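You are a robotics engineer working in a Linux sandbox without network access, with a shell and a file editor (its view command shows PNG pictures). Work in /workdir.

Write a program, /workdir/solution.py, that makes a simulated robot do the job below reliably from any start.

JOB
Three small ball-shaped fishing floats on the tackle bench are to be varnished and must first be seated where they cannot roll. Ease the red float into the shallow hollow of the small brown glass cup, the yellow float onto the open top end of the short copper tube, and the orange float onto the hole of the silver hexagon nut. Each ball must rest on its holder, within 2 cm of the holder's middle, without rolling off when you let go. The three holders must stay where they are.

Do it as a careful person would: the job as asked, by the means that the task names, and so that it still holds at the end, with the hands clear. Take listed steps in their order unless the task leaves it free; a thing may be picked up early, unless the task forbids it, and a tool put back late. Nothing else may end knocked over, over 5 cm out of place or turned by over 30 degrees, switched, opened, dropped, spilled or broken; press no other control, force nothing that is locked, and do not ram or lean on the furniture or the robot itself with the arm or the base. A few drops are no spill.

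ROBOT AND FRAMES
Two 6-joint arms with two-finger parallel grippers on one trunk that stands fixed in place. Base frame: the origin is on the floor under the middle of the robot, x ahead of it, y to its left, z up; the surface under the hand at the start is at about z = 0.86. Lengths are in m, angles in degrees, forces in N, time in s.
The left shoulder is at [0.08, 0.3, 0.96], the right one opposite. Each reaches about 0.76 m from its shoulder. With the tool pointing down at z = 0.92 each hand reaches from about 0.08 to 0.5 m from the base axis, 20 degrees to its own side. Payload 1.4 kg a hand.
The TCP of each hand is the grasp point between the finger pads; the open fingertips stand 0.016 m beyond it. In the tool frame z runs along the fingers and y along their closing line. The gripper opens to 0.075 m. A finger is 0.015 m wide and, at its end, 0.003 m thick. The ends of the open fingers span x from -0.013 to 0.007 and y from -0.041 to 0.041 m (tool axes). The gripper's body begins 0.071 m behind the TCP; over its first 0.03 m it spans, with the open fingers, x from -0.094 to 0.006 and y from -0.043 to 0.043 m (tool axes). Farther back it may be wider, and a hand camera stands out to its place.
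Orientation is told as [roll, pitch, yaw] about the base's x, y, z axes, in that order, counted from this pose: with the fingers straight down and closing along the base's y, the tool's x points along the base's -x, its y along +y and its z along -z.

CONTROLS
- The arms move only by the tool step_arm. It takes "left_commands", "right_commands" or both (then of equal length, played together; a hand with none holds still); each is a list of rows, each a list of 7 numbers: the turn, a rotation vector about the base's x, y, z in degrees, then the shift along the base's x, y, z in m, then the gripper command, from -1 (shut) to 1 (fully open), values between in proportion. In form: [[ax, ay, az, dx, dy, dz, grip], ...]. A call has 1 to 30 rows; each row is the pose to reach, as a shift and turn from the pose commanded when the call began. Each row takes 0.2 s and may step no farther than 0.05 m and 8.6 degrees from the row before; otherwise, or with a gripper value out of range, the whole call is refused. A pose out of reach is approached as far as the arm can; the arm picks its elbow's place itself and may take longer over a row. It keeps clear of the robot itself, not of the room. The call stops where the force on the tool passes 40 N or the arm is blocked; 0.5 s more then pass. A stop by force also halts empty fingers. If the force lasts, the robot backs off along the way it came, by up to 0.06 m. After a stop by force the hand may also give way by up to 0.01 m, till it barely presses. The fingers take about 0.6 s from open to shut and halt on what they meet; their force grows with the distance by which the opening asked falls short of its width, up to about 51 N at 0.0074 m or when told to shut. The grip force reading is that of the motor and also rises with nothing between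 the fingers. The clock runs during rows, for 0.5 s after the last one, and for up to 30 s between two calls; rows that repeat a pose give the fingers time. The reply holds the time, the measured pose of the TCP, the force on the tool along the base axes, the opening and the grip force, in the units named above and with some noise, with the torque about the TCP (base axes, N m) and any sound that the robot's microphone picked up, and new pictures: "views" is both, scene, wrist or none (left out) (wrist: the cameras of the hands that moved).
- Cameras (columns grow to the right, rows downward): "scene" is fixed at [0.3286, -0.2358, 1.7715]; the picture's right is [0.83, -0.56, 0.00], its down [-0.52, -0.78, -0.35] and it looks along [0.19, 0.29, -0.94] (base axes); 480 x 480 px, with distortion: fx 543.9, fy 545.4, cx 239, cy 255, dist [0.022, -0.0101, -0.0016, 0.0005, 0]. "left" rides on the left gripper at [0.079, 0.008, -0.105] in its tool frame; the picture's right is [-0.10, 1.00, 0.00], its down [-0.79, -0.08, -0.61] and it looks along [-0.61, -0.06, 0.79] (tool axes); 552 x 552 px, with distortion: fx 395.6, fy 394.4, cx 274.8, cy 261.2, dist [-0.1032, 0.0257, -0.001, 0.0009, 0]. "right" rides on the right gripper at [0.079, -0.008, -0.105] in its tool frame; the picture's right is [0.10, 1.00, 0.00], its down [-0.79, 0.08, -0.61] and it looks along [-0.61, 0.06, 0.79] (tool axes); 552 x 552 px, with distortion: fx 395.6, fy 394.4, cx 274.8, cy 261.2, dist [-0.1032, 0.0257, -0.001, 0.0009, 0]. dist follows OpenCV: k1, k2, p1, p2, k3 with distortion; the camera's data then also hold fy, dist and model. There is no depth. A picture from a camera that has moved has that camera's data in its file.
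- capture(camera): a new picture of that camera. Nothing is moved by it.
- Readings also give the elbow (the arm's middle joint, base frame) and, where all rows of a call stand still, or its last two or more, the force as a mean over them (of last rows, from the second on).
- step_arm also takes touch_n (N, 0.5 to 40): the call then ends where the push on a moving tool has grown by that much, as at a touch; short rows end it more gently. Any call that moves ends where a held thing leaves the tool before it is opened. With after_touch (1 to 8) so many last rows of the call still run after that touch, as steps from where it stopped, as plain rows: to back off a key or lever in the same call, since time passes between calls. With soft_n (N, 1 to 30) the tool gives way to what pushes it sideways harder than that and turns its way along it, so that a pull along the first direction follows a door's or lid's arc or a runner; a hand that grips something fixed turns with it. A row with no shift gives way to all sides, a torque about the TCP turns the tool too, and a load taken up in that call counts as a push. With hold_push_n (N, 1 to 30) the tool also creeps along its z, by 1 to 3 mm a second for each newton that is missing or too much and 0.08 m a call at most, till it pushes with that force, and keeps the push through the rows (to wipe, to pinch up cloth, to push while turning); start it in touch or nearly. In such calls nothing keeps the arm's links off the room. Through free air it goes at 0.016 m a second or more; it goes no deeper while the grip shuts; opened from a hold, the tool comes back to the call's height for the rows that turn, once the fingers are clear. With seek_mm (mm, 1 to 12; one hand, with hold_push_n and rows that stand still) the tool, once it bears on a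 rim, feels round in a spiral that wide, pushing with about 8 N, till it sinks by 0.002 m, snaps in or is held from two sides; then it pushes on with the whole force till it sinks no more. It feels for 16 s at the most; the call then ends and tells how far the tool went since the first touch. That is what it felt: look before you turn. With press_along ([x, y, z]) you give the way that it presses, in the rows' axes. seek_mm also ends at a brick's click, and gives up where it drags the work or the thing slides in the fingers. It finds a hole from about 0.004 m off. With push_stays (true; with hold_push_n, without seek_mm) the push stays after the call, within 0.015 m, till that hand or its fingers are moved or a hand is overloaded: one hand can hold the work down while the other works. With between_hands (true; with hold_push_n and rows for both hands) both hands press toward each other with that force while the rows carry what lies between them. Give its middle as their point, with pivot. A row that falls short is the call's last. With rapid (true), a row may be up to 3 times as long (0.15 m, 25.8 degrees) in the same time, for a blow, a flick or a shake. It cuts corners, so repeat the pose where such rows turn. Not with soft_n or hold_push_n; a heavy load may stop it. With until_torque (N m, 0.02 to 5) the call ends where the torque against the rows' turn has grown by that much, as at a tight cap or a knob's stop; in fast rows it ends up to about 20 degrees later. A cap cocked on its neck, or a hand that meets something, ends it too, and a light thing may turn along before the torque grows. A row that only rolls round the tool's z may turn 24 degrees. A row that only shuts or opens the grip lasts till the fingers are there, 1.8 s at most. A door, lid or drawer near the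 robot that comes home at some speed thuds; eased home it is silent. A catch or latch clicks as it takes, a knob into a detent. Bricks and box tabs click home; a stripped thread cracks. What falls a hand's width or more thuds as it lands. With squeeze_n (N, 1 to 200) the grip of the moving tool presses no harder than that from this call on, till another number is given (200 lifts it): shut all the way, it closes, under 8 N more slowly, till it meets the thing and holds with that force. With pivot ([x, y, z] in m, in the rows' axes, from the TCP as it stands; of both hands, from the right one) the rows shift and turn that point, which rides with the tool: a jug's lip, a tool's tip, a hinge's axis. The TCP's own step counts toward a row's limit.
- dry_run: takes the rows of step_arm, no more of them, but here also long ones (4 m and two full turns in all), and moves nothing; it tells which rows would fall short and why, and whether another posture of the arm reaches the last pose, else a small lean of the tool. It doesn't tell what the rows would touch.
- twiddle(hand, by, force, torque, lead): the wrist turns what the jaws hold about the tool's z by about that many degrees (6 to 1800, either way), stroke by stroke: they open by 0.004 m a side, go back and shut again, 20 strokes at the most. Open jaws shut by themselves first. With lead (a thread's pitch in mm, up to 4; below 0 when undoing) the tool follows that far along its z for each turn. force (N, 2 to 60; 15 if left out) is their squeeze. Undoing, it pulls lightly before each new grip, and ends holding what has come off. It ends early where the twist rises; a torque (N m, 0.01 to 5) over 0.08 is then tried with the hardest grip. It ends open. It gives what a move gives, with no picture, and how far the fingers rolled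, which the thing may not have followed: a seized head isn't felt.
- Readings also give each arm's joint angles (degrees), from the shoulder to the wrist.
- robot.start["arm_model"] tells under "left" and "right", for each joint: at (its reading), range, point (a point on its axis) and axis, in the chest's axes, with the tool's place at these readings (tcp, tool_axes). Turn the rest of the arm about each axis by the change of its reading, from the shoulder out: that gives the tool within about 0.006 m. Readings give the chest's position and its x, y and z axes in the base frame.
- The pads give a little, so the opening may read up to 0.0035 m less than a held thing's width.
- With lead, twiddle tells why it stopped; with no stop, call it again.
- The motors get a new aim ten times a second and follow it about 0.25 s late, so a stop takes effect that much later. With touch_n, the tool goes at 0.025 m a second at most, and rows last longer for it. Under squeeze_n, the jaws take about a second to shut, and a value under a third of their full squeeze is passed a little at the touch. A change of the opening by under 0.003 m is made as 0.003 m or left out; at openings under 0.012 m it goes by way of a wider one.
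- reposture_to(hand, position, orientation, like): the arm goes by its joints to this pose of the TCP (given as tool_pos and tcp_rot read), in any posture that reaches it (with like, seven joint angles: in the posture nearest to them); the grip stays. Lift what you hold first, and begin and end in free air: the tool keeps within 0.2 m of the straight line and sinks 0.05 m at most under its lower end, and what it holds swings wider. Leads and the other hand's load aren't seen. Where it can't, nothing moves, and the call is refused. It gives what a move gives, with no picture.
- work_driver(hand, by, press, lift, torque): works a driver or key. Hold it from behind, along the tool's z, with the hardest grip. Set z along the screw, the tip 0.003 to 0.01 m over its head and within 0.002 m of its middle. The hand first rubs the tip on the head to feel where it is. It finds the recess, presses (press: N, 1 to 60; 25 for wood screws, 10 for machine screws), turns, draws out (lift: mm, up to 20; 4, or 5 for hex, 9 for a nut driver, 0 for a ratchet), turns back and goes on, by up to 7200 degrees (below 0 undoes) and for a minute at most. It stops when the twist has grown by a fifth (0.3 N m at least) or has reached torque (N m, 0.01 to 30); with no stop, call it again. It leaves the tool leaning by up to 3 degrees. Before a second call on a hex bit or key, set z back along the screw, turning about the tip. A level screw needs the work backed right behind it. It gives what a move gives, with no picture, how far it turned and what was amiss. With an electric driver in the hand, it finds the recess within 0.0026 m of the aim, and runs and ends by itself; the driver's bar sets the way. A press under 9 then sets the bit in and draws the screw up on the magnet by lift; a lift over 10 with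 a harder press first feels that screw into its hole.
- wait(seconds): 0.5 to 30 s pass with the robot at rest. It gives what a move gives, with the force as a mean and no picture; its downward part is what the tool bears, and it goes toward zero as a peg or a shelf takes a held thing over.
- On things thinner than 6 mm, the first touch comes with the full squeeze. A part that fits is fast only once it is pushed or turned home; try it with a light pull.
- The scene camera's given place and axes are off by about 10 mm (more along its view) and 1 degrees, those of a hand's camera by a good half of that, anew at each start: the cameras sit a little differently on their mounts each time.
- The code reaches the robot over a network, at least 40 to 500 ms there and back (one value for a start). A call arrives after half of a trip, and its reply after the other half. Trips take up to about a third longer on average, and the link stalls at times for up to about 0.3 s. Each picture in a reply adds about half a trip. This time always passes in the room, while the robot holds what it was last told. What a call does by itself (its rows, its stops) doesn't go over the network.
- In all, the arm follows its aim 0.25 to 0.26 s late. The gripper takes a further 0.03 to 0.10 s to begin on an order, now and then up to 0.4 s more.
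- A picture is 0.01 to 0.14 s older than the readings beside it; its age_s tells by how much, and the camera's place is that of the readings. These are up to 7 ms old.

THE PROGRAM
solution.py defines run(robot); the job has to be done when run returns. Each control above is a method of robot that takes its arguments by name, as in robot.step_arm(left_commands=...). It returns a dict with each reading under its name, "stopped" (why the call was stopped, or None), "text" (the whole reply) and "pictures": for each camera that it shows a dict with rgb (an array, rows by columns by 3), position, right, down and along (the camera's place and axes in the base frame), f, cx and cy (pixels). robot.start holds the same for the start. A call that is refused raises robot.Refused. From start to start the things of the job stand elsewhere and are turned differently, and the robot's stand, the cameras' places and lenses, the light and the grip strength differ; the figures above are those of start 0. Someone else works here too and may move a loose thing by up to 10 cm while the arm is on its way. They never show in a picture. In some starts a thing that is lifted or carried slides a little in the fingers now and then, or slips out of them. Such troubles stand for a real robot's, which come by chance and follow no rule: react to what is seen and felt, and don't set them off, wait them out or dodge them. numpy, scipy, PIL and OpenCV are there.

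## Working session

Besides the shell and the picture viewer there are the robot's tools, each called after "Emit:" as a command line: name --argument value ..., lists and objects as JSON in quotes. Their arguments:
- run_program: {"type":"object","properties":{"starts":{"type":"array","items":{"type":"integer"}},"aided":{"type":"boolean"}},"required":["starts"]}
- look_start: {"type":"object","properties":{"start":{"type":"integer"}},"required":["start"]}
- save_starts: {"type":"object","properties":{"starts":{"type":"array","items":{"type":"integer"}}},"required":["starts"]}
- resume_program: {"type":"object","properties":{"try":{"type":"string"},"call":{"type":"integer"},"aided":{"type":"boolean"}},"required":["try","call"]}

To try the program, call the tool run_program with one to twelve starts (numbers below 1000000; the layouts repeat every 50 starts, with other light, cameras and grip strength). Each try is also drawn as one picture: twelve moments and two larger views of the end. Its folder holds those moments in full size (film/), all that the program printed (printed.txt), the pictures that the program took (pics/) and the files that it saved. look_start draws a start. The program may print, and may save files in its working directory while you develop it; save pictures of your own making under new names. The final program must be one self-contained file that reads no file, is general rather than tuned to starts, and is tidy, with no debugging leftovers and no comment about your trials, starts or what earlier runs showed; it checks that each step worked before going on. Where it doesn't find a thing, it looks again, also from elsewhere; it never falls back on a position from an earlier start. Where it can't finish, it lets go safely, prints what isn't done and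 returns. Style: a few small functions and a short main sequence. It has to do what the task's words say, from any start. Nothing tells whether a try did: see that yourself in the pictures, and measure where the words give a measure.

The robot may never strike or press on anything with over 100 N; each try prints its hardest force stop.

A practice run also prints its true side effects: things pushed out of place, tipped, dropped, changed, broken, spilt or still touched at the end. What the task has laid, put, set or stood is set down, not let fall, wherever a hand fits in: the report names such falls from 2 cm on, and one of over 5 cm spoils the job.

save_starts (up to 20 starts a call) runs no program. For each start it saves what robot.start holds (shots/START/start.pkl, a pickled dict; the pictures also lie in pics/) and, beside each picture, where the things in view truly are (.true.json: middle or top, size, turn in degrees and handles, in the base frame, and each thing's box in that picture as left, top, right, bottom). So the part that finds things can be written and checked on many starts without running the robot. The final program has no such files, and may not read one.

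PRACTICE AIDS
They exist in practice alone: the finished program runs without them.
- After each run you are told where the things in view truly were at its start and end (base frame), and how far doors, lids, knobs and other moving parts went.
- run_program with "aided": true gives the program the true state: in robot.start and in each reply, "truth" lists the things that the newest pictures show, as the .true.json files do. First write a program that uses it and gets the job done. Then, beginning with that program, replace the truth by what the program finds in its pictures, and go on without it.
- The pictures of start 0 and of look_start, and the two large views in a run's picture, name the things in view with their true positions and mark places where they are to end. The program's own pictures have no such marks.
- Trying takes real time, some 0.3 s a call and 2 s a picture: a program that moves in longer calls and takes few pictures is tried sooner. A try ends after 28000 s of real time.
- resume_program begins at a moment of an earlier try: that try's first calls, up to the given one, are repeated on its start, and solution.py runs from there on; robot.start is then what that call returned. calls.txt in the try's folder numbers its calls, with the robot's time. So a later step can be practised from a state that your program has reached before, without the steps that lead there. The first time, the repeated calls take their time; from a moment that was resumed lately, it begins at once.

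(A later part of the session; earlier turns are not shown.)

```bash
cd /workdir && cat runs/011_start0/out.txt | cut -c1-220; cat runs/011_start0/printed.txt
```

```text
    mount left [ 5.9 -0.3 -1.2]
    mount right [-6.4  4.2  9.5]
1 move left [0.3951, 0.299, 0.9706] w0.075 F[0.7, 0.8, -2.6] 
    mount left [ 6.  -0.4 -0.6]
2 park/move left [0.2932, 0.4304, 0.995] w0.075 F[1.6, 0.2, 0.5] 
    mount left [ 6.1 -0.2 -0.5]
3 move right [0.3068, -0.302, 0.9705] w0.075 F[-3.4, 0.6, -2.1] 
    mount right [-6.4  4.3  9.8]
4 park/move right [0.287, -0.4277, 0.9893] w0.075 F[0.0, 0.0, -1.6] 
    mount right [-6.4  4.2  9.4]
    survey {'red': [0.461, -0.013, 0.876], 'cup': [0.592, 0.069, 0.872], 'yellow': [0.52, 0.017, 0.876], 'tube': [0.614, 0.206, 0.894], 'orange': [0.441, -0.264, 0.876], 'nut': [0.625, -0.216, 0.87]} seated set() shift [
    plan red cost 0.1 left (h-28 l34) (h-24 l34)
6 transfer/stand_off/move left [0.3956, 0.0243, 0.9643] w0.075 F[0.9, 0.4, 0.6] 
    mount left [ 5.9 -0.2 -0.5]
    locate red 2.16 moved [-1.5 -5.7  5.4]
7 transfer/pick_up/close_in/move left [0.4055, 0.0117, 0.9505] w0.058 F[-2.5, 3.7, -0.2] 
    locate red 2.12 moved [-1.6 -0.6 -0.4]
8 transfer/pick_up/close_in/move left [0.4283, -0.0056, 0.9192] w0.058 F[-6.4, 5.3, -1.5] 
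    locate red 2.00 moved [-0.   1.7 -0.4]
9 transfer/pick_up/close_in/move left [0.4429, -0.0088, 0.9017] w0.058 F[-4.7, 2.7, -0.2] 
    locate red 1.93 moved [-1.1 -0.4 -0. ]
10 transfer/pick_up/close_in/move left [0.4521, -0.0163, 0.8879] w0.058 F[-4.7, 3.4, 0.2] 
    locate red 1.95 moved [-0.7  0.2 -0.4]
11 transfer/pick_up/set_fingers/move left [0.4557, -0.019, 0.8895] w0.032 F[0.7, -1.1, 1.4] 
12 transfer/pick_up/rise/move left [0.4573, -0.0206, 0.9356] w0.032 F[2.8, -1.7, -1.9] 
13 transfer/seat_float/stand_off/move left [0.5208, 0.0913, 0.9886] w0.032 F[-7.8, 2.4, -3.9] 
    locate cup 2.94 moved [-0.8  6.   4.1]
14 transfer/seat_float/close_in/move left [0.5306, 0.0938, 0.9695] w0.032 F[1.2, -1.1, 2.5] 
    locate cup 2.92 moved [-0.4 -0.5 -0.4]
    locate red 1.47 moved [-1.6  0.9 -2.1]
    hold [ 2.9  0.1 10.3]
15 transfer/seat_float/close_in/move left [0.5535, 0.0838, 0.9273] w0.032 F[-6.1, 2.0, -1.3] 
    locate cup 2.40 moved [-1.3 -0.7 -0.1]
    locate red 1.70 moved [ 1.5 -0.9 -0.5]
    hold [ 2.5 -0.1 10.6]
16 transfer/seat_float/close_in/move left [0.5728, 0.075, 0.918] w0.032 F[-6.9, 2.5, -0.8] 
    locate cup 2.39 moved [-0.3 -1.6 -0.6]
    locate red 1.48 moved [ 1.3 -1.  -0.6]
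    hold [ 2.2 -0.4 11.1]
17 transfer/seat_float/close_in/move left [0.5796, 0.0707, 0.9018] w0.032 F[-7.5, 2.8, -0.4] 
18 transfer/seat_float/let_go/set_fingers/move left [0.5796, 0.0709, 0.9022] w0.054 F[0.5, 0.5, 0.6] 
19 withdraw/rise/move left [0.5831, 0.0686, 0.9461] w0.054 F[2.3, -0.4, -1.5] 
20 withdraw/park/move left [0.2884, 0.427, 0.9965] w0.075 F[-0.9, -0.4, -2.0] 
    survey {'cup': [0.592, 0.069, 0.872], 'tube': [0.614, 0.206, 0.894], 'nut': [0.625, -0.216, 0.87], 'red': [0.596, 0.076, 0.876], 'yellow': [0.52, 0.017, 0.876], 'orange': [0.44, -0.264, 0.876]} seated {'red'} shift [
    plan yellow cost 0.0 left (h-32 l34) (h-10 l34)
22 transfer/stand_off/move left [0.4559, 0.0551, 0.9691] w0.075 F[-3.8, 3.2, -1.0] 
    mount left [ 6.  -0.1 -0.6]
    locate yellow 2.05 moved [1.1 1.1 3.5]
23 transfer/pick_up/close_in/move left [0.4669, 0.0455, 0.9535] w0.060 F[-3.5, 2.8, -0.5] 
    locate yellow 2.02 moved [-1.2 -0.2  0.1]
24 transfer/pick_up/close_in/move left [0.4833, 0.032, 0.9117] w0.060 F[-4.1, 2.7, 1.3] 
    locate yellow 1.84 moved [-1.1 -1.4 -0.1]
25 transfer/pick_up/close_in/move left [0.4992, 0.0201, 0.9014] w0.060 F[-3.9, 2.9, -0.1] 
    locate yellow 1.87 moved [-0.9 -0.1  0.1]
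26 transfer/pick_up/close_in/move left [0.5086, 0.0142, 0.8864] w0.060 F[-4.8, 4.2, -0.3] 
    locate yellow 1.86 moved [-0.8 -0.2  0.1]
27 transfer/pick_up/set_fingers/move left [0.512, 0.0118, 0.8871] w0.029 F[-3.9, 3.6, 0.0] 
28 transfer/pick_up/rise/move left [0.5145, 0.0098, 0.9457] w0.029 F[2.1, -1.0, -1.8] 
29 transfer/seat_float/stand_off/move left [0.5354, 0.2109, 1.0039] w0.029 F[-3.0, -0.1, -2.4] 
    locate tube 2.98 moved [-1.8  8.6  3. ]
30 transfer/seat_float/close_in/move left [0.544, 0.2188, 0.9957] w0.029 F[0.5, 0.4, 1.8] 
    locate tube 2.98 moved [ 0.6  0.1 -1.3]
    locate yellow 1.36 moved [-4.7  1.1 -6. ]
    hold [ 6.5  0.1 11.6]
31 transfer/seat_float/close_in/move left [0.5719, 0.2147, 0.9506] w0.029 F[-5.8, 0.9, -2.2] 
    locate tube 2.83 moved [-1.2 -1.6  0.2]
    locate yellow 1.52 moved [-0.3 -0.5 -0.6]
    hold [ 7.1 -0.4 12. ]
32 transfer/seat_float/close_in/move left [0.5943, 0.2093, 0.9429] w0.029 F[-3.5, 0.4, -0.6] 
    locate tube 2.91 moved [-0.6 -2.4  0.1]
    locate yellow 1.42 moved [0.3 0.3 0.8]
    hold [ 6.4 -0.  11.5]
33 transfer/seat_float/close_in/move left [0.5999, 0.2075, 0.926] w0.029 F[-3.7, 0.6, 0.0] 
34 transfer/seat_float/let_go/set_fingers/move left [0.5998, 0.2074, 0.9259] w0.051 F[-5.6, 1.0, -0.9] 
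35 withdraw/rise/move left [0.6027, 0.2067, 0.9699] w0.051 F[-0.7, -0.3, -1.6] 
36 withdraw/park/move left [0.2914, 0.4299, 0.9977] w0.074 F[1.7, -0.2, -0.2] 
    survey {'cup': [0.592, 0.069, 0.872], 'tube': [0.614, 0.206, 0.894], 'nut': [0.625, -0.216, 0.87], 'red': [0.596, 0.076, 0.876], 'yellow': [0.625, 0.229, 0.876], 'orange': [0.441, -0.264, 0.876]} seated {'red', 'yell
    plan orange cost 0.0 right (h5 l34) (h8 l34)
38 transfer/stand_off/move right [0.3635, -0.2792, 0.9859] w0.075 F[2.4, -0.1, 1.4] 
    mount right [-6.6  3.9  9.8]
    locate orange 2.05 moved [13.7  6.4  7.1]
    plan orange cost 0.0 right (h5 l34) (h8 l34)
39 transfer/stand_off/move right [0.3719, -0.27, 0.9801] w0.075 F[-6.3, -2.1, -3.9] 
    mount right [-6.6  4.   9.5]
    locate orange 2.10 moved [1.8 0.8 6. ]
40 transfer/pick_up/close_in/move right [0.3897, -0.2679, 0.9578] w0.058 F[0.6, -1.2, 2.0] 
    locate orange 2.02 moved [-2.2 -0.2 -0.2]
41 transfer/pick_up/close_in/move right [0.4141, -0.2657, 0.9201] w0.058 F[-0.4, -0.6, 1.5] 
    locate orange 1.85 moved [-2.1 -0.1 -0.9]
42 transfer/pick_up/close_in/move right [0.4254, -0.2648, 0.8999] w0.058 F[-1.6, -0.2, 1.4] 
    locate orange 1.74 moved [-1.6 -0.   0.1]
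43 transfer/pick_up/close_in/move right [0.4363, -0.2634, 0.8857] w0.058 F[-3.3, -0.6, 0.2] 
    locate orange 1.70 moved [-1.1  0.3 -0.3]
44 transfer/pick_up/set_fingers/move right [0.4396, -0.2631, 0.8869] w0.030 F[-1.4, -0.4, 0.0] 
45 transfer/pick_up/rise/move right [0.4458, -0.2633, 0.9757] w0.030 F[-1.6, -0.1, -4.6] 
46 transfer/seat_float/stand_off/move right [0.5521, -0.2251, 0.9911] w0.030 F[-6.7, -1.2, -2.6] 
    locate nut 2.34 moved [3.4 4.6 7.6]
47 transfer/seat_float/close_in/move right [0.5669, -0.2193, 0.9625] w0.030 F[-1.1, -1.0, 0.3] 
    locate nut 2.25 moved [-1.2  0.8 -0.1]
    locate orange 1.25 moved [ 1.2 -0.1 -3.1]
    hold [-0.1 -0.3  9.1]
48 transfer/seat_float/close_in/move right [0.5951, -0.2139, 0.932] w0.030 F[-9.0, -1.2, -2.1] 
    locate nut 2.00 moved [-1.3 -0.1 -1.1]
    locate orange 1.29 moved [ 1.5  0.3 -0.4]
    hold [-0.5 -0.3  9.4]
49 transfer/seat_float/close_in/move right [0.609, -0.2116, 0.9147] w0.030 F[-6.1, -2.1, -2.0] 
    locate nut 1.52 moved [-0.5 -0.  -0.4]
    locate orange 1.28 moved [ 0.6  0.2 -0.3]
    hold [-0.5 -0.2  9.5]
50 transfer/seat_float/close_in/move right [0.6206, -0.2096, 0.9021] w0.030 F[-7.7, -2.2, -1.0] 
51 transfer/seat_float/let_go/set_fingers/move right [0.6226, -0.2093, 0.9035] w0.052 F[-7.0, -1.6, -0.8] 
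52 withdraw/rise/move right [0.6252, -0.2076, 0.9659] w0.052 F[1.8, 0.4, -1.3] 
53 withdraw/park/move right [0.2931, -0.4296, 1.0013] w0.075 F[3.6, -2.0, 1.8] 
    survey {'cup': [0.592, 0.069, 0.872], 'tube': [0.614, 0.206, 0.894], 'nut': [0.625, -0.216, 0.87], 'red': [0.596, 0.076, 0.876], 'yellow': [0.625, 0.229, 0.876], 'orange': [0.628, -0.215, 0.876]} seated {'orange', 'r
>> The red float rests on the cup.
>> The yellow float rests on the tube.
>> The orange float rests on the nut.
```

View /workdir/runs/011_start0/film.png

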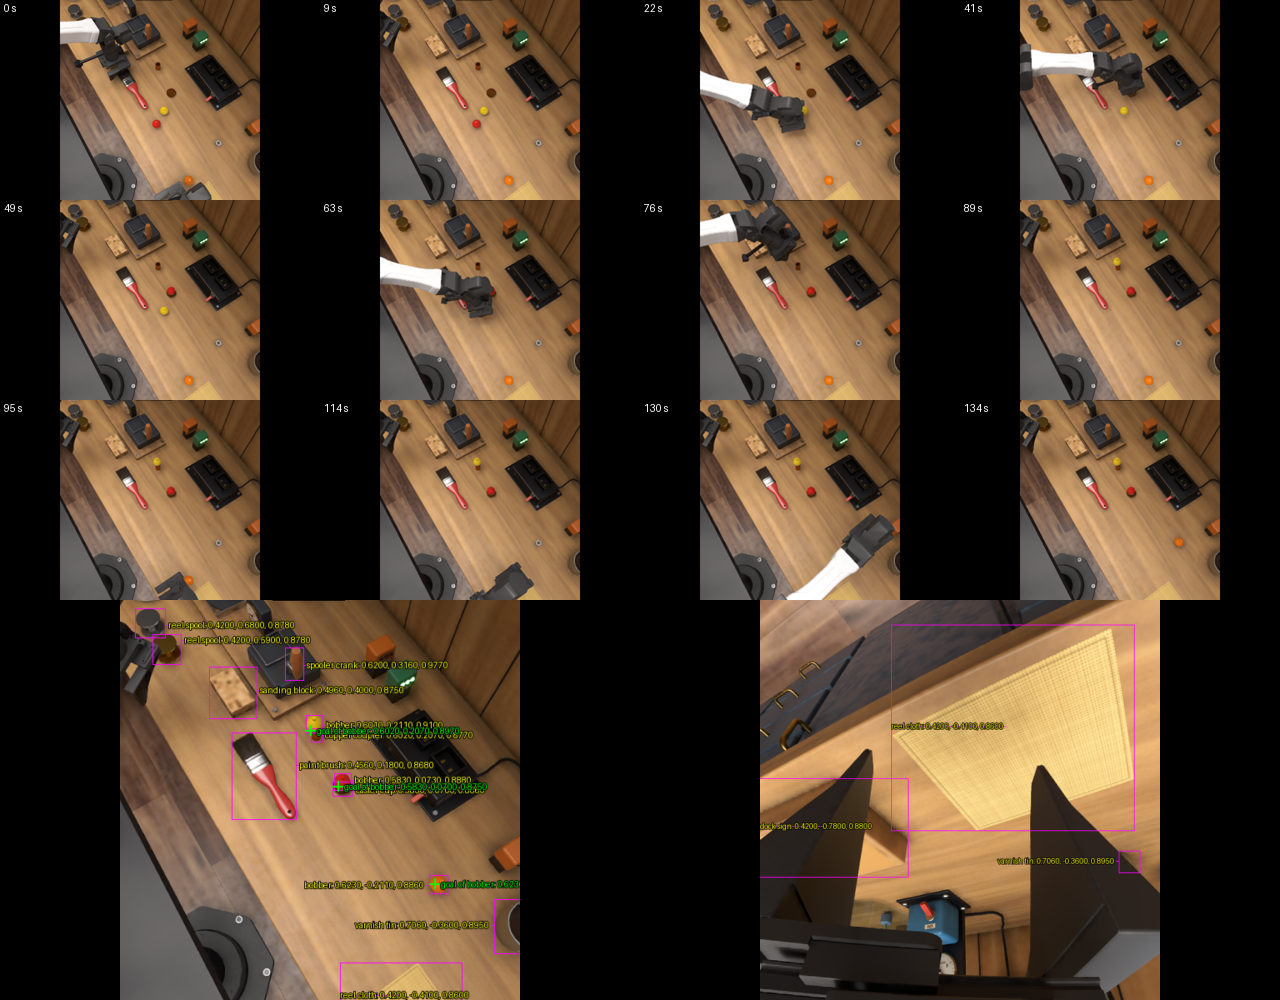

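Emit:
run_program --starts '[1,2,3,4,5,6,7,12]' --aided true

```text
start 1: the program ran to its end; ended at 155 s after 69 calls; force stops 0; side effects: none; picture: runs/012_start1/film.png
truly, at the start (base frame, m): bobber middle [0.515, 0.087, 0.876], turned -12.0 degrees; copper coupler middle [0.657, 0.291, 0.877], turned 92.0 degrees; bobber middle [0.445, 0.121, 0.876], turned -45.0 degrees; caster cup middle [0.617, 0.091, 0.866], turned -109.0 degrees; bobber middle [0.479, -0.142, 0.876], turned 74.0 degrees; hex nut middle [0.569, -0.045, 0.865], turned -52.0 degrees; reel cloth middle [0.42, -0.31, 0.86], its own corners [[0.513, -0.407, 0.86], [0.506, -0.207, 0.86], [0.327, -0.213, 0.86], [0.334, -0.413, 0.86]], 100% lying open; paint brush middle [0.38, 0.337, 0.868], turned 90.0 degrees; varnish tin middle [0.63, -0.203, 0.895], turned 0.0 degrees; middle top tackle chest drawer middle [0.565, 0.355, 0.702], slid to 0.0 (shut 0.0, open 0.385); right top tackle chest drawer middle [0.564, -0.059, 0.703], slid to 0.0 (shut 0.0, open 0.385); spooler crank middle [0.62, 0.416, 0.977], turned to 0.0 degrees (shut 0.0, open 360.0); dock lamp switch middle [0.745, -0.303, 0.938], turned to -0.0 degrees (shut 0.0, open 50.0); dock lamp middle [0.771, -0.274, 1.0], turned -90.0 degrees; battery pack middle [0.77, -0.14, 0.905], turned 0.0 degrees
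truly, at the end (base frame, m): bobber middle [0.655, 0.295, 0.91], turned 17.0 degrees; copper coupler middle [0.657, 0.291, 0.877], turned 92.0 degrees; bobber middle [0.618, 0.094, 0.888], turned -43.0 degrees; caster cup middle [0.617, 0.091, 0.866], turned -109.0 degrees; bobber middle [0.571, -0.044, 0.885], turned 119.0 degrees; paint brush middle [0.38, 0.337, 0.868], turned 90.0 degrees; reel cloth middle [0.42, -0.31, 0.86], its own corners [[0.513, -0.407, 0.86], [0.506, -0.207, 0.86], [0.327, -0.213, 0.86], [0.334, -0.413, 0.86]], 100% lying open; dock sign middle [0.42, -0.68, 0.88], turned -90.0 degrees; spooler crank middle [0.62, 0.416, 0.977], turned to 0.0 degrees (shut 0.0, open 360.0); aerator switch middle [0.66, -0.575, 0.891], turned to -0.0 degrees (shut 0.0, open 50.0); varnish tin middle [0.63, -0.203, 0.895], turned 0.0 degrees
truly, parts that move: middle top tackle chest drawer slides from 0 (shut) to 385 (open) mm: 0 at the start, 0 to 0 on the way, 0 at the end; right top tackle chest drawer slides from 0 (shut) to 385 (open) mm: 0 at the start, 0 to 0 on the way, 0 at the end; spooler crank turns from 0 (shut) to 360 (open) degrees: 0 at the start, 0 to 0 on the way, 0 at the end; dock lamp switch turns from 0 (shut) to 50 (open) degrees: -0 at the start, -0 to -0 on the way, -0 at the end; aerator switch turns from 0 (shut) to 50 (open) degrees: -0 at the start, -0 to -0 on the way, -0 at the end; charger switch turns from 0 (shut) to 50 (open) degrees: -0 at the start, -0 to -0 on the way, -0 at the end; right second tackle chest drawer slides from 0 (shut) to 385 (open) mm: 0 at the start, 0 to 0 on the way, 0 at the end

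start 2: the program ran to its end; ended at 123 s after 56 calls; force stops 0; side effects: none; picture: runs/012_start2/film.png
truly, at the start (base frame, m): bobber middle [0.412, -0.013, 0.876], turned -110.0 degrees; copper coupler middle [0.564, 0.179, 0.877], turned 173.0 degrees; bobber middle [0.516, 0.002, 0.876], turned 141.0 degrees; caster cup middle [0.557, -0.097, 0.866], turned 81.0 degrees; bobber middle [0.425, -0.22, 0.876], turned -5.0 degrees; hex nut middle [0.658, -0.183, 0.865], turned 58.0 degrees; reel cloth middle [0.42, -0.36, 0.86], its own corners [[0.513, -0.457, 0.86], [0.506, -0.257, 0.86], [0.327, -0.263, 0.86], [0.334, -0.463, 0.86]], 100% lying open; paint brush middle [0.441, 0.23, 0.868], turned 90.0 degrees; sanding block middle [0.481, 0.45, 0.875], turned 90.0 degrees; spooler crank middle [0.62, 0.366, 0.977], turned to 0.0 degrees (shut 0.0, open 360.0); varnish tin middle [0.691, -0.31, 0.895], turned 0.0 degrees; battery pack middle [0.77, -0.19, 0.905], turned 0.0 degrees; charger switch middle [0.7, 0.01, 0.879], turned to -0.0 degrees (shut 0.0, open 50.0); battery pack middle [0.82, 0.33, 0.905], turned 0.0 degrees; dock lamp switch middle [0.806, -0.41, 0.938], turned to -0.0 degrees (shut 0.0, open 50.0); battery pack middle [0.82, 0.25, 0.905], turned 0.0 degrees
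truly, at the end (base frame, m): bobber middle [0.558, 0.179, 0.91], turned -81.0 degrees; copper coupler middle [0.564, 0.179, 0.877], turned 173.0 degrees; bobber middle [0.557, -0.1, 0.888], turned 141.0 degrees; caster cup middle [0.557, -0.097, 0.866], turned 81.0 degrees; bobber middle [0.658, -0.186, 0.886], turned -4.0 degrees; hex nut middle [0.658, -0.183, 0.865], turned 58.0 degrees; reel cloth middle [0.42, -0.36, 0.86], its own corners [[0.513, -0.457, 0.86], [0.506, -0.257, 0.86], [0.327, -0.263, 0.86], [0.334, -0.463, 0.86]], 100% lying open; sanding block middle [0.481, 0.45, 0.875], turned 90.0 degrees; paint brush middle [0.441, 0.23, 0.868], turned 90.0 degrees; spooler crank middle [0.62, 0.366, 0.977], turned to 0.0 degrees (shut 0.0, open 360.0); dock sign middle [0.42, -0.73, 0.88], turned -90.0 degrees; aerator switch middle [0.66, -0.625, 0.891], turned to -0.0 degrees (shut 0.0, open 50.0); varnish tin middle [0.691, -0.31, 0.895], turned 0.0 degrees
truly, parts that move: spooler crank turns from 0 (shut) to 360 (open) degrees: 0 at the start, 0 to 0 on the way, 0 at the end; charger switch turns from 0 (shut) to 50 (open) degrees: -0 at the start, -0 to -0 on the way, -0 at the end; dock lamp switch turns from 0 (shut) to 50 (open) degrees: -0 at the start, -0 to -0 on the way, -0 at the end; middle top tackle chest drawer slides from 0 (shut) to 385 (open) mm: 0 at the start, 0 to 0 on the way, 0 at the end; aerator switch turns from 0 (shut) to 50 (open) degrees: -0 at the start, -0 to -0 on the way, -0 at the end; right top tackle chest drawer slides from 0 (shut) to 385 (open) mm: 0 at the start, 0 to 0 on the way, 0 at the end; right second tackle chest drawer slides from 0 (shut) to 385 (open) mm: 0 at the start, 0 to 0 on the way, 0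 at the end

start 3: the program ran to its end; ended at 177 s after 59 calls; force stops 0; side effects: none; picture: runs/012_start3/film.png
truly, at the start (base frame, m): bobber middle [0.451, 0.014, 0.876], turned 16.0 degrees; copper coupler middle [0.707, 0.195, 0.877], turned -59.0 degrees; bobber middle [0.57, 0.056, 0.876], turned -122.0 degrees; caster cup middle [0.664, -0.086, 0.866], turned 159.0 degrees; bobber middle [0.575, -0.142, 0.876], turned -61.0 degrees; hex nut middle [0.697, -0.171, 0.865], turned -23.0 degrees; paint brush middle [0.48, 0.266, 0.868], turned 90.0 degrees; reel cloth middle [0.52, -0.36, 0.86], its own corners [[0.613, -0.457, 0.86], [0.606, -0.257, 0.86], [0.427, -0.263, 0.86], [0.434, -0.463, 0.86]], 100% lying open; sanding block middle [0.52, 0.486, 0.875], turned 90.0 degrees; middle top tackle chest drawer middle [0.665, 0.305, 0.702], slid to 0.0 (shut 0.0, open 0.385); varnish tin middle [0.73, -0.274, 0.895], turned 0.0 degrees; spooler crank middle [0.72, 0.366, 0.977], turned to 0.0 degrees (shut 0.0, open 360.0); right top tackle chest drawer middle [0.664, -0.109, 0.703], slid to 0.0 (shut 0.0, open 0.385)
truly, at the end (base frame, m): bobber middle [0.763, 0.1, 0.875], turned -100.0 degrees; copper coupler middle [0.707, 0.195, 0.877], turned -58.0 degrees; bobber middle [0.671, -0.084, 0.888], turned -147.0 degrees; caster cup middle [0.664, -0.086, 0.866], turned 159.0 degrees; bobber middle [0.701, -0.17, 0.886], turned -60.0 degrees; hex nut middle [0.697, -0.171, 0.865], turned -23.0 degrees; sanding block middle [0.52, 0.486, 0.875], turned 90.0 degrees; paint brush middle [0.48, 0.266, 0.868], turned 90.0 degrees; reel cloth middle [0.52, -0.36, 0.86], its own corners [[0.613, -0.457, 0.86],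 [0.606, -0.257, 0.86], [0.427, -0.263, 0.86], [0.434, -0.463, 0.86]], 100% lying open; dock sign middle [0.52, -0.73, 0.88], turned -90.0 degrees; spooler crank middle [0.72, 0.366, 0.977], turned to 0.0 degrees (shut 0.0, open 360.0)
truly, parts that move: middle top tackle chest drawer slides from 0 (shut) to 385 (open) mm: 0 at the start, 0 to 0 on the way, 0 at the end; spooler crank turns from 0 (shut) to 360 (open) degrees: 0 at the start, 0 to 0 on the way, 0 at the end; right top tackle chest drawer slides from 0 (shut) to 385 (open) mm: 0 at the start, 0 to 0 on the way, 0 at the end; charger switch turns from 0 (shut) to 50 (open) degrees: -0 at the start, -0 to -0 on the way, -0 at the end; dock lamp switch turns from 0 (shut) to 50 (open) degrees: -0 at the start, -0 to -0 on the way, -0 at the end; right second tackle chest drawer slides from 0 (shut) to 385 (open) mm: 0 at the start, 0 to 0 on the way, 0 at the end
Trying again: the yellow float or its holder is out of reach
Trying again: the yellow float or its holder is out of reach
Trying again: the yellow float or its holder is out of reach
Trying again: the yellow float or its holder is out of reach
Trying again: the yellow float or its holder is out of reach
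The yellow float is NOT seated on the tube.

start 4: the program ran to its end; ended at 129 s after 54 calls; force stops 0; side effects: none; picture: runs/012_start4/film.png
truly, at the start (base frame, m): bobber middle [0.47, 0.059, 0.876], turned 167.0 degrees; copper coupler middle [0.555, 0.165, 0.877], turned 62.0 degrees; bobber middle [0.448, -0.003, 0.876], turned -13.0 degrees; caster cup middle [0.669, 0.198, 0.866], turned -14.0 degrees; bobber middle [0.413, 0.049, 0.876], turned -10.0 degrees; hex nut middle [0.509, -0.002, 0.865], turned -29.0 degrees; reel cloth middle [0.42, -0.31, 0.86], its own corners [[0.513, -0.407, 0.86], [0.506, -0.207, 0.86], [0.327, -0.213, 0.86], [0.334, -0.413, 0.86]], 100% lying open; paint brush middle [0.38, 0.337, 0.868], turned 90.0 degrees; varnish tin middle [0.63, -0.203, 0.895], turned 0.0 degrees; sanding block middle [0.42, 0.557, 0.875], turned 90.0 degrees; middle top tackle chest drawer middle [0.565, 0.355, 0.702], slid to 0.0 (shut 0.0, open 0.385); right top tackle chest drawer middle [0.564, -0.059, 0.703], slid to 0.0 (shut 0.0, open 0.385); spooler crank middle [0.62, 0.416, 0.977], turned to 0.0 degrees (shut 0.0, open 360.0); battery pack middle [0.77, -0.14, 0.905], turned 0.0 degrees; reel spool middle [0.42, 0.69, 0.878], turned -90.0 degrees
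truly, at the end (base frame, m): bobber middle [0.556, 0.165, 0.91], turned 173.0 degrees; copper coupler middle [0.555, 0.165, 0.877], turned 62.0 degrees; bobber middle [0.676, 0.201, 0.888], turned 58.0 degrees; caster cup middle [0.669, 0.198, 0.866], turned -14.0 degrees; bobber middle [0.508, -0.001, 0.886], turned -9.0 degrees; hex nut middle [0.509, -0.002, 0.865], turned -29.0 degrees; paint brush middle [0.38, 0.337, 0.868], turned 90.0 degrees; sanding block middle [0.42, 0.557, 0.875], turned 90.0 degrees; reel cloth middle [0.42, -0.31, 0.86], its own corners [[0.513, -0.407, 0.86], [0.506, -0.207, 0.86], [0.327, -0.213, 0.86], [0.334, -0.413, 0.86]], 100% lying open; dock sign middle [0.42, -0.68, 0.88], turned -90.0 degrees; reel spool middle [0.42, 0.69, 0.878], turned -90.0 degrees; spooler crank middle [0.62, 0.416, 0.977], turned to 0.0 degrees (shut 0.0, open 360.0); reel spool middle [0.42, 0.78, 0.878], turned -90.0 degrees; aerator switch middle [0.66, -0.575, 0.891], turned to -0.0 degrees (shut 0.0, open 50.0); varnish tin middle [0.63, -0.203, 0.895], turned 0.0 degrees
truly, parts that move: middle top tackle chest drawer slides from 0 (shut) to 385 (open) mm: 0 at the start, 0 to 0 on the way, 0 at the end; right top tackle chest drawer slides from 0 (shut) to 385 (open) mm: 0 at the start, 0 to 0 on the way, 0 at the end; spooler crank turns from 0 (shut) to 360 (open) degrees: 0 at the start, 0 to 0 on the way, 0 at the end; aerator switch turns from 0 (shut) to 50 (open) degrees: -0 at the start, -0 to -0 on the way, -0 at the end; charger switch turns from 0 (shut) to 50 (open) degrees: -0 at the start, -0 to -0 on the way, -0 at the end; right second tackle chest drawer slides from 0 (shut) to 385 (open) mm: 0 at the start, 0 to 0 on the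 way, 0 at the end

start 5: the program ran to its end; ended at 147 s after 59 calls; force stops 0; side effects: none; picture: runs/012_start5/film.png
truly, at the start (base frame, m): bobber middle [0.428, 0.049, 0.876], turned -118.0 degrees; copper coupler middle [0.447, 0.299, 0.877], turned 44.0 degrees; bobber middle [0.397, -0.119, 0.876], turned 176.0 degrees; caster cup middle [0.57, 0.152, 0.866], turned -163.0 degrees; bobber middle [0.488, -0.061, 0.876], turned 136.0 degrees; hex nut middle [0.624, -0.141, 0.865], turned 160.0 degrees; reel cloth middle [0.42, -0.36, 0.86], its own corners [[0.513, -0.457, 0.86], [0.506, -0.257, 0.86], [0.327, -0.263, 0.86], [0.334, -0.463, 0.86]], 100% lying open; paint brush middle [0.38, 0.26, 0.868], turned 90.0 degrees; sanding block middle [0.42, 0.48, 0.875], turned 90.0 degrees; varnish tin middle [0.63, -0.28, 0.895], turned 0.0 degrees; right top tackle chest drawer middle [0.564, -0.109, 0.703], slid to 0.0 (shut 0.0, open 0.385); middle top tackle chest drawer middle [0.565, 0.305, 0.702], slid to 0.0 (shut 0.0, open 0.385); spooler crank middle [0.62, 0.366, 0.977], turned to 0.0 degrees (shut 0.0, open 360.0); battery pack middle [0.77, -0.19, 0.905], turned 0.0 degrees; dock lamp middle [0.771, -0.351, 1.0], turned -90.0 degrees; charger switch middle [0.7, 0.01, 0.879], turned to -0.0 degrees (shut 0.0, open 50.0)
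truly, at the end (base frame, m): bobber middle [0.452, 0.301, 0.91], turned -85.0 degrees; copper coupler middle [0.447, 0.299, 0.877], turned 44.0 degrees; bobber middle [0.57, 0.151, 0.888], turned -154.0 degrees; caster cup middle [0.57, 0.152, 0.866], turned -163.0 degrees; bobber middle [0.621, -0.137, 0.886], turned 124.0 degrees; sanding block middle [0.42, 0.48, 0.875], turned 90.0 degrees; reel cloth middle [0.42, -0.36, 0.86], its own corners [[0.513, -0.457, 0.86], [0.506, -0.257, 0.86], [0.327, -0.263, 0.86], [0.334, -0.463, 0.86]], 100% lying open; paint brush middle [0.38, 0.26, 0.868], turned 90.0 degrees; spooler crank middle [0.62, 0.366, 0.977], turned to 0.0 degrees (shut 0.0, open 360.0); dock sign middle [0.42, -0.73, 0.88], turned -90.0 degrees; varnish tin middle [0.63, -0.28, 0.895], turned 0.0 degrees; aerator switch middle [0.66, -0.625, 0.891], turned to -0.0 degrees (shut 0.0, open 50.0)
truly, parts that move: right top tackle chest drawer slides from 0 (shut) to 385 (open) mm: 0 at the start, 0 to 0 on the way, 0 at the end; middle top tackle chest drawer slides from 0 (shut) to 385 (open) mm: 0 at the start, 0 to 0 on the way, 0 at the end; spooler crank turns from 0 (shut) to 360 (open) degrees: 0 at the start, 0 to 0 on the way, 0 at the end; charger switch turns from 0 (shut) to 50 (open) degrees: -0 at the start, -0 to -0 on the way, -0 at the end; aerator switch turns from 0 (shut) to 50 (open) degrees: -0 at the start, -0 to -0 on the way, -0 at the end; right second tackle chest drawer slides from 0 (shut) to 385 (open) mm: 0 at the start, 0 to 0 on the way, 0 at the end; dock lamp switch turns from 0 (shut) to 50 (open) degrees: -0 at the start, -0 to -0 on the way, -0 at the end
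Trying again: the red float went out of sight

start 6: the program ran to its end; ended at 209 s after 87 calls; force stops 0; side effects: none; picture: runs/012_start6/film.png
truly, at the start (base frame, m): bobber middle [0.433, 0.019, 0.876], turned 161.0 degrees; copper coupler middle [0.657, 0.175, 0.877], turned -142.0 degrees; bobber middle [0.558, -0.049, 0.876], turned -70.0 degrees; caster cup middle [0.626, -0.087, 0.866], turned -78.0 degrees; bobber middle [0.527, -0.139, 0.876], turned -38.0 degrees; hex nut middle [0.64, -0.203, 0.865], turned 132.0 degrees; reel cloth middle [0.47, -0.41, 0.86], its own corners [[0.563, -0.507, 0.86], [0.556, -0.307, 0.86], [0.377, -0.313, 0.86], [0.384, -0.513, 0.86]], 100% lying open; paint brush middle [0.466, 0.18, 0.868], turned 90.0 degrees; sanding block middle [0.506, 0.4, 0.875], turned 90.0 degrees; spooler crank middle [0.67, 0.316, 0.977], turned to 0.0 degrees (shut 0.0, open 360.0); middle top tackle chest drawer middle [0.615, 0.255, 0.702], slid to 0.0 (shut 0.0, open 0.385); right top tackle chest drawer middle [0.614, -0.159, 0.703], slid to 0.0 (shut 0.0, open 0.385); varnish tin middle [0.716, -0.36, 0.895], turned 0.0 degrees; battery pack middle [0.82, -0.24, 0.905], turned 0.0 degrees; middle second tackle chest drawer middle [0.615, 0.255, 0.517], slid to 0.0 (shut 0.0, open 0.385); charger switch middle [0.75, -0.04, 0.879], turned to -0.0 degrees (shut 0.0, open 50.0)
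truly, at the end (base frame, m): bobber middle [0.654, 0.179, 0.91], turned -172.0 degrees; copper coupler middle [0.657, 0.175, 0.877], turned -142.0 degrees; bobber middle [0.631, -0.086, 0.888], turned -97.0 degrees; caster cup middle [0.626, -0.087, 0.866], turned -78.0 degrees; bobber middle [0.635, -0.201, 0.885], turned 96.0 degrees; reel cloth middle [0.47, -0.41, 0.86], its own corners [[0.563, -0.507, 0.86], [0.556, -0.307, 0.86], [0.377, -0.313, 0.86], [0.384, -0.513, 0.86]], 100% lying open; sanding block middle [0.506, 0.4, 0.875], turned 90.0 degrees; paint brush middle [0.466, 0.18, 0.868], turned 90.0 degrees; spooler crank middle [0.67, 0.316, 0.977], turned to 0.0 degrees (shut 0.0, open 360.0); dock sign middle [0.47, -0.78, 0.88], turned -90.0 degrees; varnish tin middle [0.716, -0.36, 0.895], turned 0.0 degrees
truly, parts that move: spooler crank turns from 0 (shut) to 360 (open) degrees: 0 at the start, 0 to 0 on the way, 0 at the end; middle top tackle chest drawer slides from 0 (shut) to 385 (open) mm: 0 at the start, 0 to 0 on the way, 0 at the end; right top tackle chest drawer slides from 0 (shut) to 385 (open) mm: 0 at the start, 0 to 0 on the way, 0 at the end; middle second tackle chest drawer slides from 0 (shut) to 385 (open) mm: 0 at the start, 0 to 0 on the way, 0 at the end; charger switch turns from 0 (shut) to 50 (open) degrees: -0 at the start, -0 to -0 on the way, -0 at the end; right second tackle chest drawer slides from 0 (shut) to 385 (open) mm: 0 at the start, 0 to 0 on the way, 0 at the end; dock lamp switch turns from 0 (shut) to 50 (open) degrees: -0 at the start, -0 to -0 on the way, -0 at the end
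Trying again: the orange float slipped out of the fingers
Trying again: the orange float slipped out of the fingers
Trying again: the right arm was stopped: stopped in row 4 (right hand): the held thing left the tool; the commanded pose is now the measured one

start 7: the program ran to its end; ended at 141 s after 57 calls; force stops 0; side effects: none; picture: runs/012_start7/film.png
truly, at the start (base frame, m): bobber middle [0.473, 0.057, 0.876], turned 154.0 degrees; copper coupler middle [0.635, 0.167, 0.877], turned -152.0 degrees; bobber middle [0.53, -0.092, 0.876], turned 0.0 degrees; caster cup middle [0.576, 0.091, 0.866], turned -80.0 degrees; bobber middle [0.412, -0.163, 0.876], turned 3.0 degrees; hex nut middle [0.579, -0.248, 0.865], turned -84.0 degrees; reel cloth middle [0.47, -0.41, 0.86], its own corners [[0.563, -0.507, 0.86], [0.556, -0.307, 0.86], [0.377, -0.313, 0.86], [0.384, -0.513, 0.86]], 100% lying open; paint brush middle [0.43, 0.218, 0.868], turned 90.0 degrees; sanding block middle [0.47, 0.438, 0.875], turned 90.0 degrees; varnish tin middle [0.68, -0.322, 0.895], turned 0.0 degrees; right top tackle chest drawer middle [0.614, -0.159, 0.703], slid to 0.0 (shut 0.0, open 0.385); middle top tackle chest drawer middle [0.615, 0.255, 0.702], slid to 0.0 (shut 0.0, open 0.385); spooler crank middle [0.67, 0.316, 0.977], turned to 0.0 degrees (shut 0.0, open 360.0); dock lamp switch middle [0.795, -0.422, 0.938], turned to -0.0 degrees (shut 0.0, open 50.0); battery pack middle [0.82, -0.24, 0.905], turned 0.0 degrees; charger switch middle [0.75, -0.04, 0.879], turned to -0.0 degrees (shut 0.0, open 50.0)
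truly, at the end (base frame, m): bobber middle [0.634, 0.167, 0.91], turned 172.0 degrees; copper coupler middle [0.635, 0.167, 0.877], turned -152.0 degrees; bobber middle [0.574, 0.087, 0.888], turned 16.0 degrees; caster cup middle [0.576, 0.091, 0.866], turned -80.0 degrees; bobber middle [0.58, -0.247, 0.886], turned -15.0 degrees; hex nut middle [0.579, -0.248, 0.865], turned -84.0 degrees; sanding block middle [0.47, 0.438, 0.875], turned 90.0 degrees; reel cloth middle [0.47, -0.41, 0.86], its own corners [[0.563, -0.507, 0.86], [0.556, -0.307, 0.86], [0.377, -0.313, 0.86], [0.384, -0.513, 0.86]], 100% lying open; paint brush middle [0.43, 0.218, 0.868], turned 90.0 degrees; spooler crank middle [0.67, 0.316, 0.977], turned to 0.0 degrees (shut 0.0, open 360.0); dock sign middle [0.47, -0.78, 0.88], turned -90.0 degrees; varnish tin middle [0.68, -0.322, 0.895], turned 0.0 degrees
truly, parts that move: right top tackle chest drawer slides from 0 (shut) to 385 (open) mm: 0 at the start, 0 to 0 on the way, 0 at the end; middle top tackle chest drawer slides from 0 (shut) to 385 (open) mm: 0 at the start, 0 to 0 on the way, 0 at the end; spooler crank turns from 0 (shut) to 360 (open) degrees: 0 at the start, 0 to 0 on the way, 0 at the end; dock lamp switch turns from 0 (shut) to 50 (open) degrees: -0 at the start, -0 to -0 on the way, -0 at the end; charger switch turns from 0 (shut) to 50 (open) degrees: -0 at the start, -0 to -0 on the way, -0 at the end; right second tackle chest drawer slides from 0 (shut) to 385 (open) mm: 0 at the start, 0 to 0 on the way, 0 at the end; middle second tackle chest drawer slides from 0 (shut) to 385 (open) mm: 0 at the start, 0 to 0 on the way, 0 at the end
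Trying again: the red float went out of sight

start 12: the program ran to its end; ended at 134 s after 54 calls; force stops 0; side effects: none; picture: runs/012_start12/film.png
truly, at the start (base frame, m): bobber middle [0.518, 0.061, 0.876], turned -14.0 degrees; copper coupler middle [0.658, 0.117, 0.877], turned 50.0 degrees; bobber middle [0.456, 0.003, 0.876], turned -83.0 degrees; caster cup middle [0.611, 0.035, 0.866], turned -101.0 degrees; bobber middle [0.408, -0.213, 0.876], turned 33.0 degrees; hex nut middle [0.713, -0.129, 0.865], turned -164.0 degrees; reel cloth middle [0.42, -0.36, 0.86], its own corners [[0.513, -0.457, 0.86], [0.506, -0.257, 0.86], [0.327, -0.263, 0.86], [0.334, -0.463, 0.86]], 100% lying open; paint brush middle [0.471, 0.23, 0.868], turned 90.0 degrees; sanding block middle [0.505, 0.45, 0.875], turned 90.0 degrees; varnish tin middle [0.721, -0.31, 0.895], turned 0.0 degrees; battery pack middle [0.77, -0.19, 0.905], turned 0.0 degrees; charger switch middle [0.7, 0.01, 0.879], turned to -0.0 degrees (shut 0.0, open 50.0); battery pack middle [0.82, 0.25, 0.905], turned 0.0 degrees; dock sign middle [0.42, -0.73, 0.88], turned -90.0 degrees
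truly, at the end (base frame, m): bobber middle [0.659, 0.117, 0.91], turned -3.0 degrees; copper coupler middle [0.658, 0.117, 0.877], turned 50.0 degrees; bobber middle [0.617, 0.029, 0.888], turned -83.0 degrees; caster cup middle [0.611, 0.035, 0.866], turned -101.0 degrees; bobber middle [0.717, -0.125, 0.886], turned 35.0 degrees; hex nut middle [0.713, -0.129, 0.865], turned -164.0 degrees; reel cloth middle [0.42, -0.36, 0.86], its own corners [[0.513, -0.457, 0.86], [0.506, -0.257, 0.86], [0.327, -0.263, 0.86], [0.334, -0.463, 0.86]], 100% lying open; paint brush middle [0.471, 0.23, 0.868], turned 90.0 degrees; dock sign middle [0.42, -0.73, 0.88], turned -90.0 degrees; aerator switch middle [0.66, -0.625, 0.891], turned to -0.0 degrees (shut 0.0, open 50.0)
truly, parts that move: charger switch turns from 0 (shut) to 50 (open) degrees: -0 at the start, -0 to -0 on the way, -0 at the end; spooler crank turns from 0 (shut) to 360 (open) degrees: 0 at the start, 0 to 0 on the way, 0 at the end; middle top tackle chest drawer slides from 0 (shut) to 385 (open) mm: 0 at the start, 0 to 0 on the way, 0 at the end; aerator switch turns from 0 (shut) to 50 (open) degrees: -0 at the start, -0 to -0 on the way, -0 at the end; right top tackle chest drawer slides from 0 (shut) to 385 (open) mm: 0 at the start, 0 to 0 on the way, 0 at the end; right second tackle chest drawer slides from 0 (shut) to 385 (open) mm: 0 at the start, 0 to 0 on the way, 0 at the end; dock lamp switch turns from 0 (shut) to 50 (open) degrees: -0 at the start, -0 to -0 on the way, -0 at the end
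```

```bash
cd /workdir && grep -n "" runs/012_start3/out.txt | sed -n 8,100p | cut -c1-200 | grep -v mount
```

```text
9:4 park/move right [0.2898, -0.4287, 0.9971] w0.075 F[2.5, -1.1, 3.0] 
11:    survey {'red': [0.57, 0.039, 0.876], 'cup': [0.665, -0.107, 0.872], 'yellow': [0.449, -0.003, 0.876], 'tube': [0.709, 0.178, 0.894], 'orange': [0.575, -0.163, 0.876], 'nut': [0.699, -0.194, 0.8
12:    plan red cost 1.7 right (h54 l42) (h8 l44)
13:6 transfer/stand_off/move right [0.5146, -0.0349, 0.9611] w0.075 F[-9.7, -5.4, -2.5] 
15:    locate red 1.85 moved [-1.8 15.5 -2.4]
16:    plan red cost 1.8 right (h45 l42) (h9 l44)
17:7 transfer/stand_off/move right [0.5074, -0.0055, 0.9647] w0.075 F[4.5, 1.4, 1.3] 
19:    locate red 2.13 moved [ 1.4  0.2 -4.1]
20:8 transfer/pick_up/close_in/move right [0.5233, 0.0066, 0.9399] w0.058 F[-5.1, -3.2, -0.9] 
21:    locate red 1.98 moved [1.1 0.3 0.2]
22:9 transfer/pick_up/close_in/move right [0.5486, 0.0314, 0.9103] w0.058 F[-6.3, -3.8, -0.8] 
23:    locate red 1.87 moved [ 0.4 -1.2  0.7]
24:10 transfer/pick_up/close_in/move right [0.5582, 0.0401, 0.8922] w0.058 F[-5.3, -4.8, -0.6] 
25:    locate red 1.81 moved [ 0.5 -0.3  0.6]
26:11 transfer/pick_up/close_in/move right [0.5687, 0.0507, 0.8812] w0.058 F[-9.6, -6.4, -1.4] 
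27:    locate red 1.80 moved [-0.2 -0.4  0.2]
28:12 transfer/pick_up/set_fingers/move right [0.57, 0.0515, 0.8823] w0.030 F[-1.7, -1.0, 0.8] 
29:13 transfer/pick_up/rise/move right [0.5726, 0.0536, 0.9311] w0.030 F[-0.8, -0.5, -1.2] 
30:14 transfer/seat_float/stand_off/move right [0.5796, -0.1024, 0.9815] w0.030 F[4.9, 2.2, 1.0] 
31:    locate cup 3.12 moved [ 1.9  3.7 -8.4]
32:15 transfer/seat_float/close_in/move right [0.601, -0.1022, 0.9582] w0.030 F[-5.9, -2.3, -1.2] 
33:    locate cup 3.07 moved [ 0.2 -0.5  0.6]
34:    locate red 1.63 moved [-2.9 -0.3 -4.6]
35:    hold [ 7.2  0.2 10.2]
36:16 transfer/seat_float/close_in/move right [0.6418, -0.0942, 0.9277] w0.030 F[-7.7, -1.9, -1.0] 
37:    locate cup 2.87 moved [-0.3 -0.5  1.9]
38:    locate red 1.66 moved [-1.1 -0.3  0.4]
39:    hold [7.2 0.2 9.9]
40:17 transfer/seat_float/close_in/move right [0.6508, -0.0924, 0.9064] w0.030 F[-8.1, -2.5, -1.1] 
41:    locate cup 2.30 moved [ 0.2 -0.5  0.6]
42:    locate red 1.64 moved [ 2.2  0.7 -0.5]
43:    hold [ 6.8  0.5 10.4]
44:18 transfer/seat_float/close_in/move right [0.6692, -0.0892, 0.8994] w0.030 F[-6.2, -1.8, -0.5] 
45:19 transfer/seat_float/let_go/set_fingers/move right [0.6687, -0.0883, 0.8997] w0.052 F[1.3, 0.4, 0.2] 
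46:20 withdraw/rise/move right [0.6716, -0.0896, 0.9413] w0.052 F[5.8, 2.7, -0.9] 
47:21 withdraw/park/move right [0.292, -0.4309, 1.0] w0.075 F[1.9, 0.7, -0.1] 
48:    survey {'cup': [0.665, -0.107, 0.872], 'tube': [0.709, 0.178, 0.894], 'nut': [0.699, -0.194, 0.87], 'red': [0.678, -0.105, 0.876], 'yellow': [0.449, -0.003, 0.876], 'orange': [0.575, -0.163, 0.
49:    plan yellow cost 8.8 left (h-46 l38) (h-9 l48)
50:23 transfer/stand_off/move left [0.3933, 0.0722, 0.9606] w0.075 F[-4.7, 3.8, -1.8] 
52:    locate yellow 1.75 moved [-2.2 -7.1  8. ]
53:24 transfer/pick_up/close_in/move left [0.4053, 0.048, 0.9542] w0.058 F[-2.4, 2.8, -0.8] 
54:    locate yellow 1.77 moved [-0.1  1.1 -1. ]
55:25 transfer/pick_up/close_in/move left [0.4256, 0.0289, 0.9213] w0.058 F[-3.7, 2.4, -0.3] 
56:    locate yellow 1.73 moved [ 0.4  1.1 -1.7]
57:26 transfer/pick_up/close_in/move left [0.4365, 0.0197, 0.9027] w0.058 F[-3.1, 3.8, -0.8] 
58:    locate yellow 1.54 moved [ 0.4  1.2 -0.5]
59:27 transfer/pick_up/close_in/move left [0.4456, 0.0114, 0.8873] w0.058 F[-3.5, 3.2, -0.4] 
60:    locate yellow 1.55 moved [-0.8  1.8  0.2]
61:28 transfer/pick_up/set_fingers/move left [0.4478, 0.0091, 0.8885] w0.030 F[-0.9, 1.2, 0.3] 
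62:29 transfer/pick_up/rise/move left [0.4531, 0.0072, 0.9526] w0.030 F[1.7, -1.6, -0.6] 
63:30 transfer/seat_float/stand_off/move left [0.6085, 0.2019, 1.0032] w0.030 F[2.8, -1.4, 0.6] 
64:    locate tube 2.66 moved [5.6 1.7 7. ]
65:31 transfer/seat_float/close_in/move left [0.652, 0.204, 0.9882] w0.030 F[-7.6, 0.7, -2.4] 
66:    locate tube 2.64 moved [-1.5  1.1 -0.9]
67:    locate yellow 1.60 moved [-4.8  0.5 -6. ]
68:    hold [ 7.4 -0.5  9.5]
69:32 transfer/seat_float/close_in/move left [0.6823, 0.1991, 0.9624] w0.030 F[-8.6, 1.6, -2.8] 
70:    locate tube 2.58 moved [-1.1  1.8 -0.4]
71:    locate yellow 1.64 moved [-2.1  0.6  0.4]
72:    hold [ 7.7 -0.3  8.9]
73:33 transfer/seat_float/close_in/move left [0.6961, 0.1965, 0.9414] w0.030 F[-11.8, 2.0, -2.2] 
74:    locate tube 2.45 moved [-0.9  1.1 -0.2]
75:    locate yellow 1.64 moved [-1.6  0.5  0.4]
76:    hold [ 7.9 -0.2  8.5]
77:34 transfer/seat_float/close_in/move left [0.71, 0.1946, 0.9318] w0.030 F[-6.4, 0.1, -0.4] 
78:35 transfer/seat_float/let_go/set_fingers/move left [0.7101, 0.1935, 0.9351] w0.051 F[-8.0, 1.1, -2.2] 
79:36 withdraw/rise/move left [0.7087, 0.1946, 0.9574] w0.051 F[14.5, -3.3, 1.9] 
80:37 withdraw/park/move left [0.2949, 0.4344, 1.0031] w0.075 F[1.7, 1.6, 3.0] 
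81:    survey {'cup': [0.665, -0.107, 0.872], 'tube': [0.709, 0.178, 0.894], 'nut': [0.699, -0.194, 0.87], 'red': [0.678, -0.105, 0.876], 'yellow': [0.765, 0.081, 0.876], 'orange': [0.575, -0.163, 0.8
82:    plan yellow cost inf None  
83:    plan yellow cost inf None  
84:>> Trying again: the yellow float or its holder is out of reach
85:    survey {'cup': [0.665, -0.107, 0.872], 'tube': [0.709, 0.178, 0.894], 'nut': [0.699, -0.194, 0.87], 'red': [0.678, -0.105, 0.876], 'yellow': [0.765, 0.081, 0.876], 'orange': [0.575, -0.163, 0.8
86:    plan yellow cost inf None  
87:    plan yellow cost inf None  
88:>> Trying again: the yellow float or its holder is out of reach
89:    survey {'cup': [0.665, -0.107, 0.872], 'tube': [0.709, 0.178, 0.894], 'nut': [0.699, -0.194, 0.87], 'red': [0.678, -0.106, 0.876], 'yellow': [0.765, 0.081, 0.876], 'orange': [0.575, -0.163, 0.8
90:    plan yellow cost inf None  
91:    plan yellow cost inf None  
92:>> Trying again: the yellow float or its holder is out of reach
93:    survey {'cup': [0.665, -0.107, 0.872], 'tube': [0.709, 0.178, 0.894], 'nut': [0.699, -0.194, 0.87], 'red': [0.678, -0.106, 0.876], 'yellow': [0.765, 0.081, 0.876], 'orange': [0.575, -0.163, 0.8
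94:    plan yellow cost inf None  
95:    plan yellow cost inf None  
96:>> Trying again: the yellow float or its holder is out of reach
97:    survey {'cup': [0.665, -0.107, 0.872], 'tube': [0.709, 0.178, 0.894], 'nut': [0.699, -0.194, 0.87], 'red': [0.678, -0.105, 0.876], 'yellow': [0.765, 0.081, 0.876], 'orange': [0.575, -0.163, 0.8
98:    plan yellow cost inf None  
99:    plan yellow cost inf None  
100:>> Trying again: the yellow float or its holder is out of reach
```

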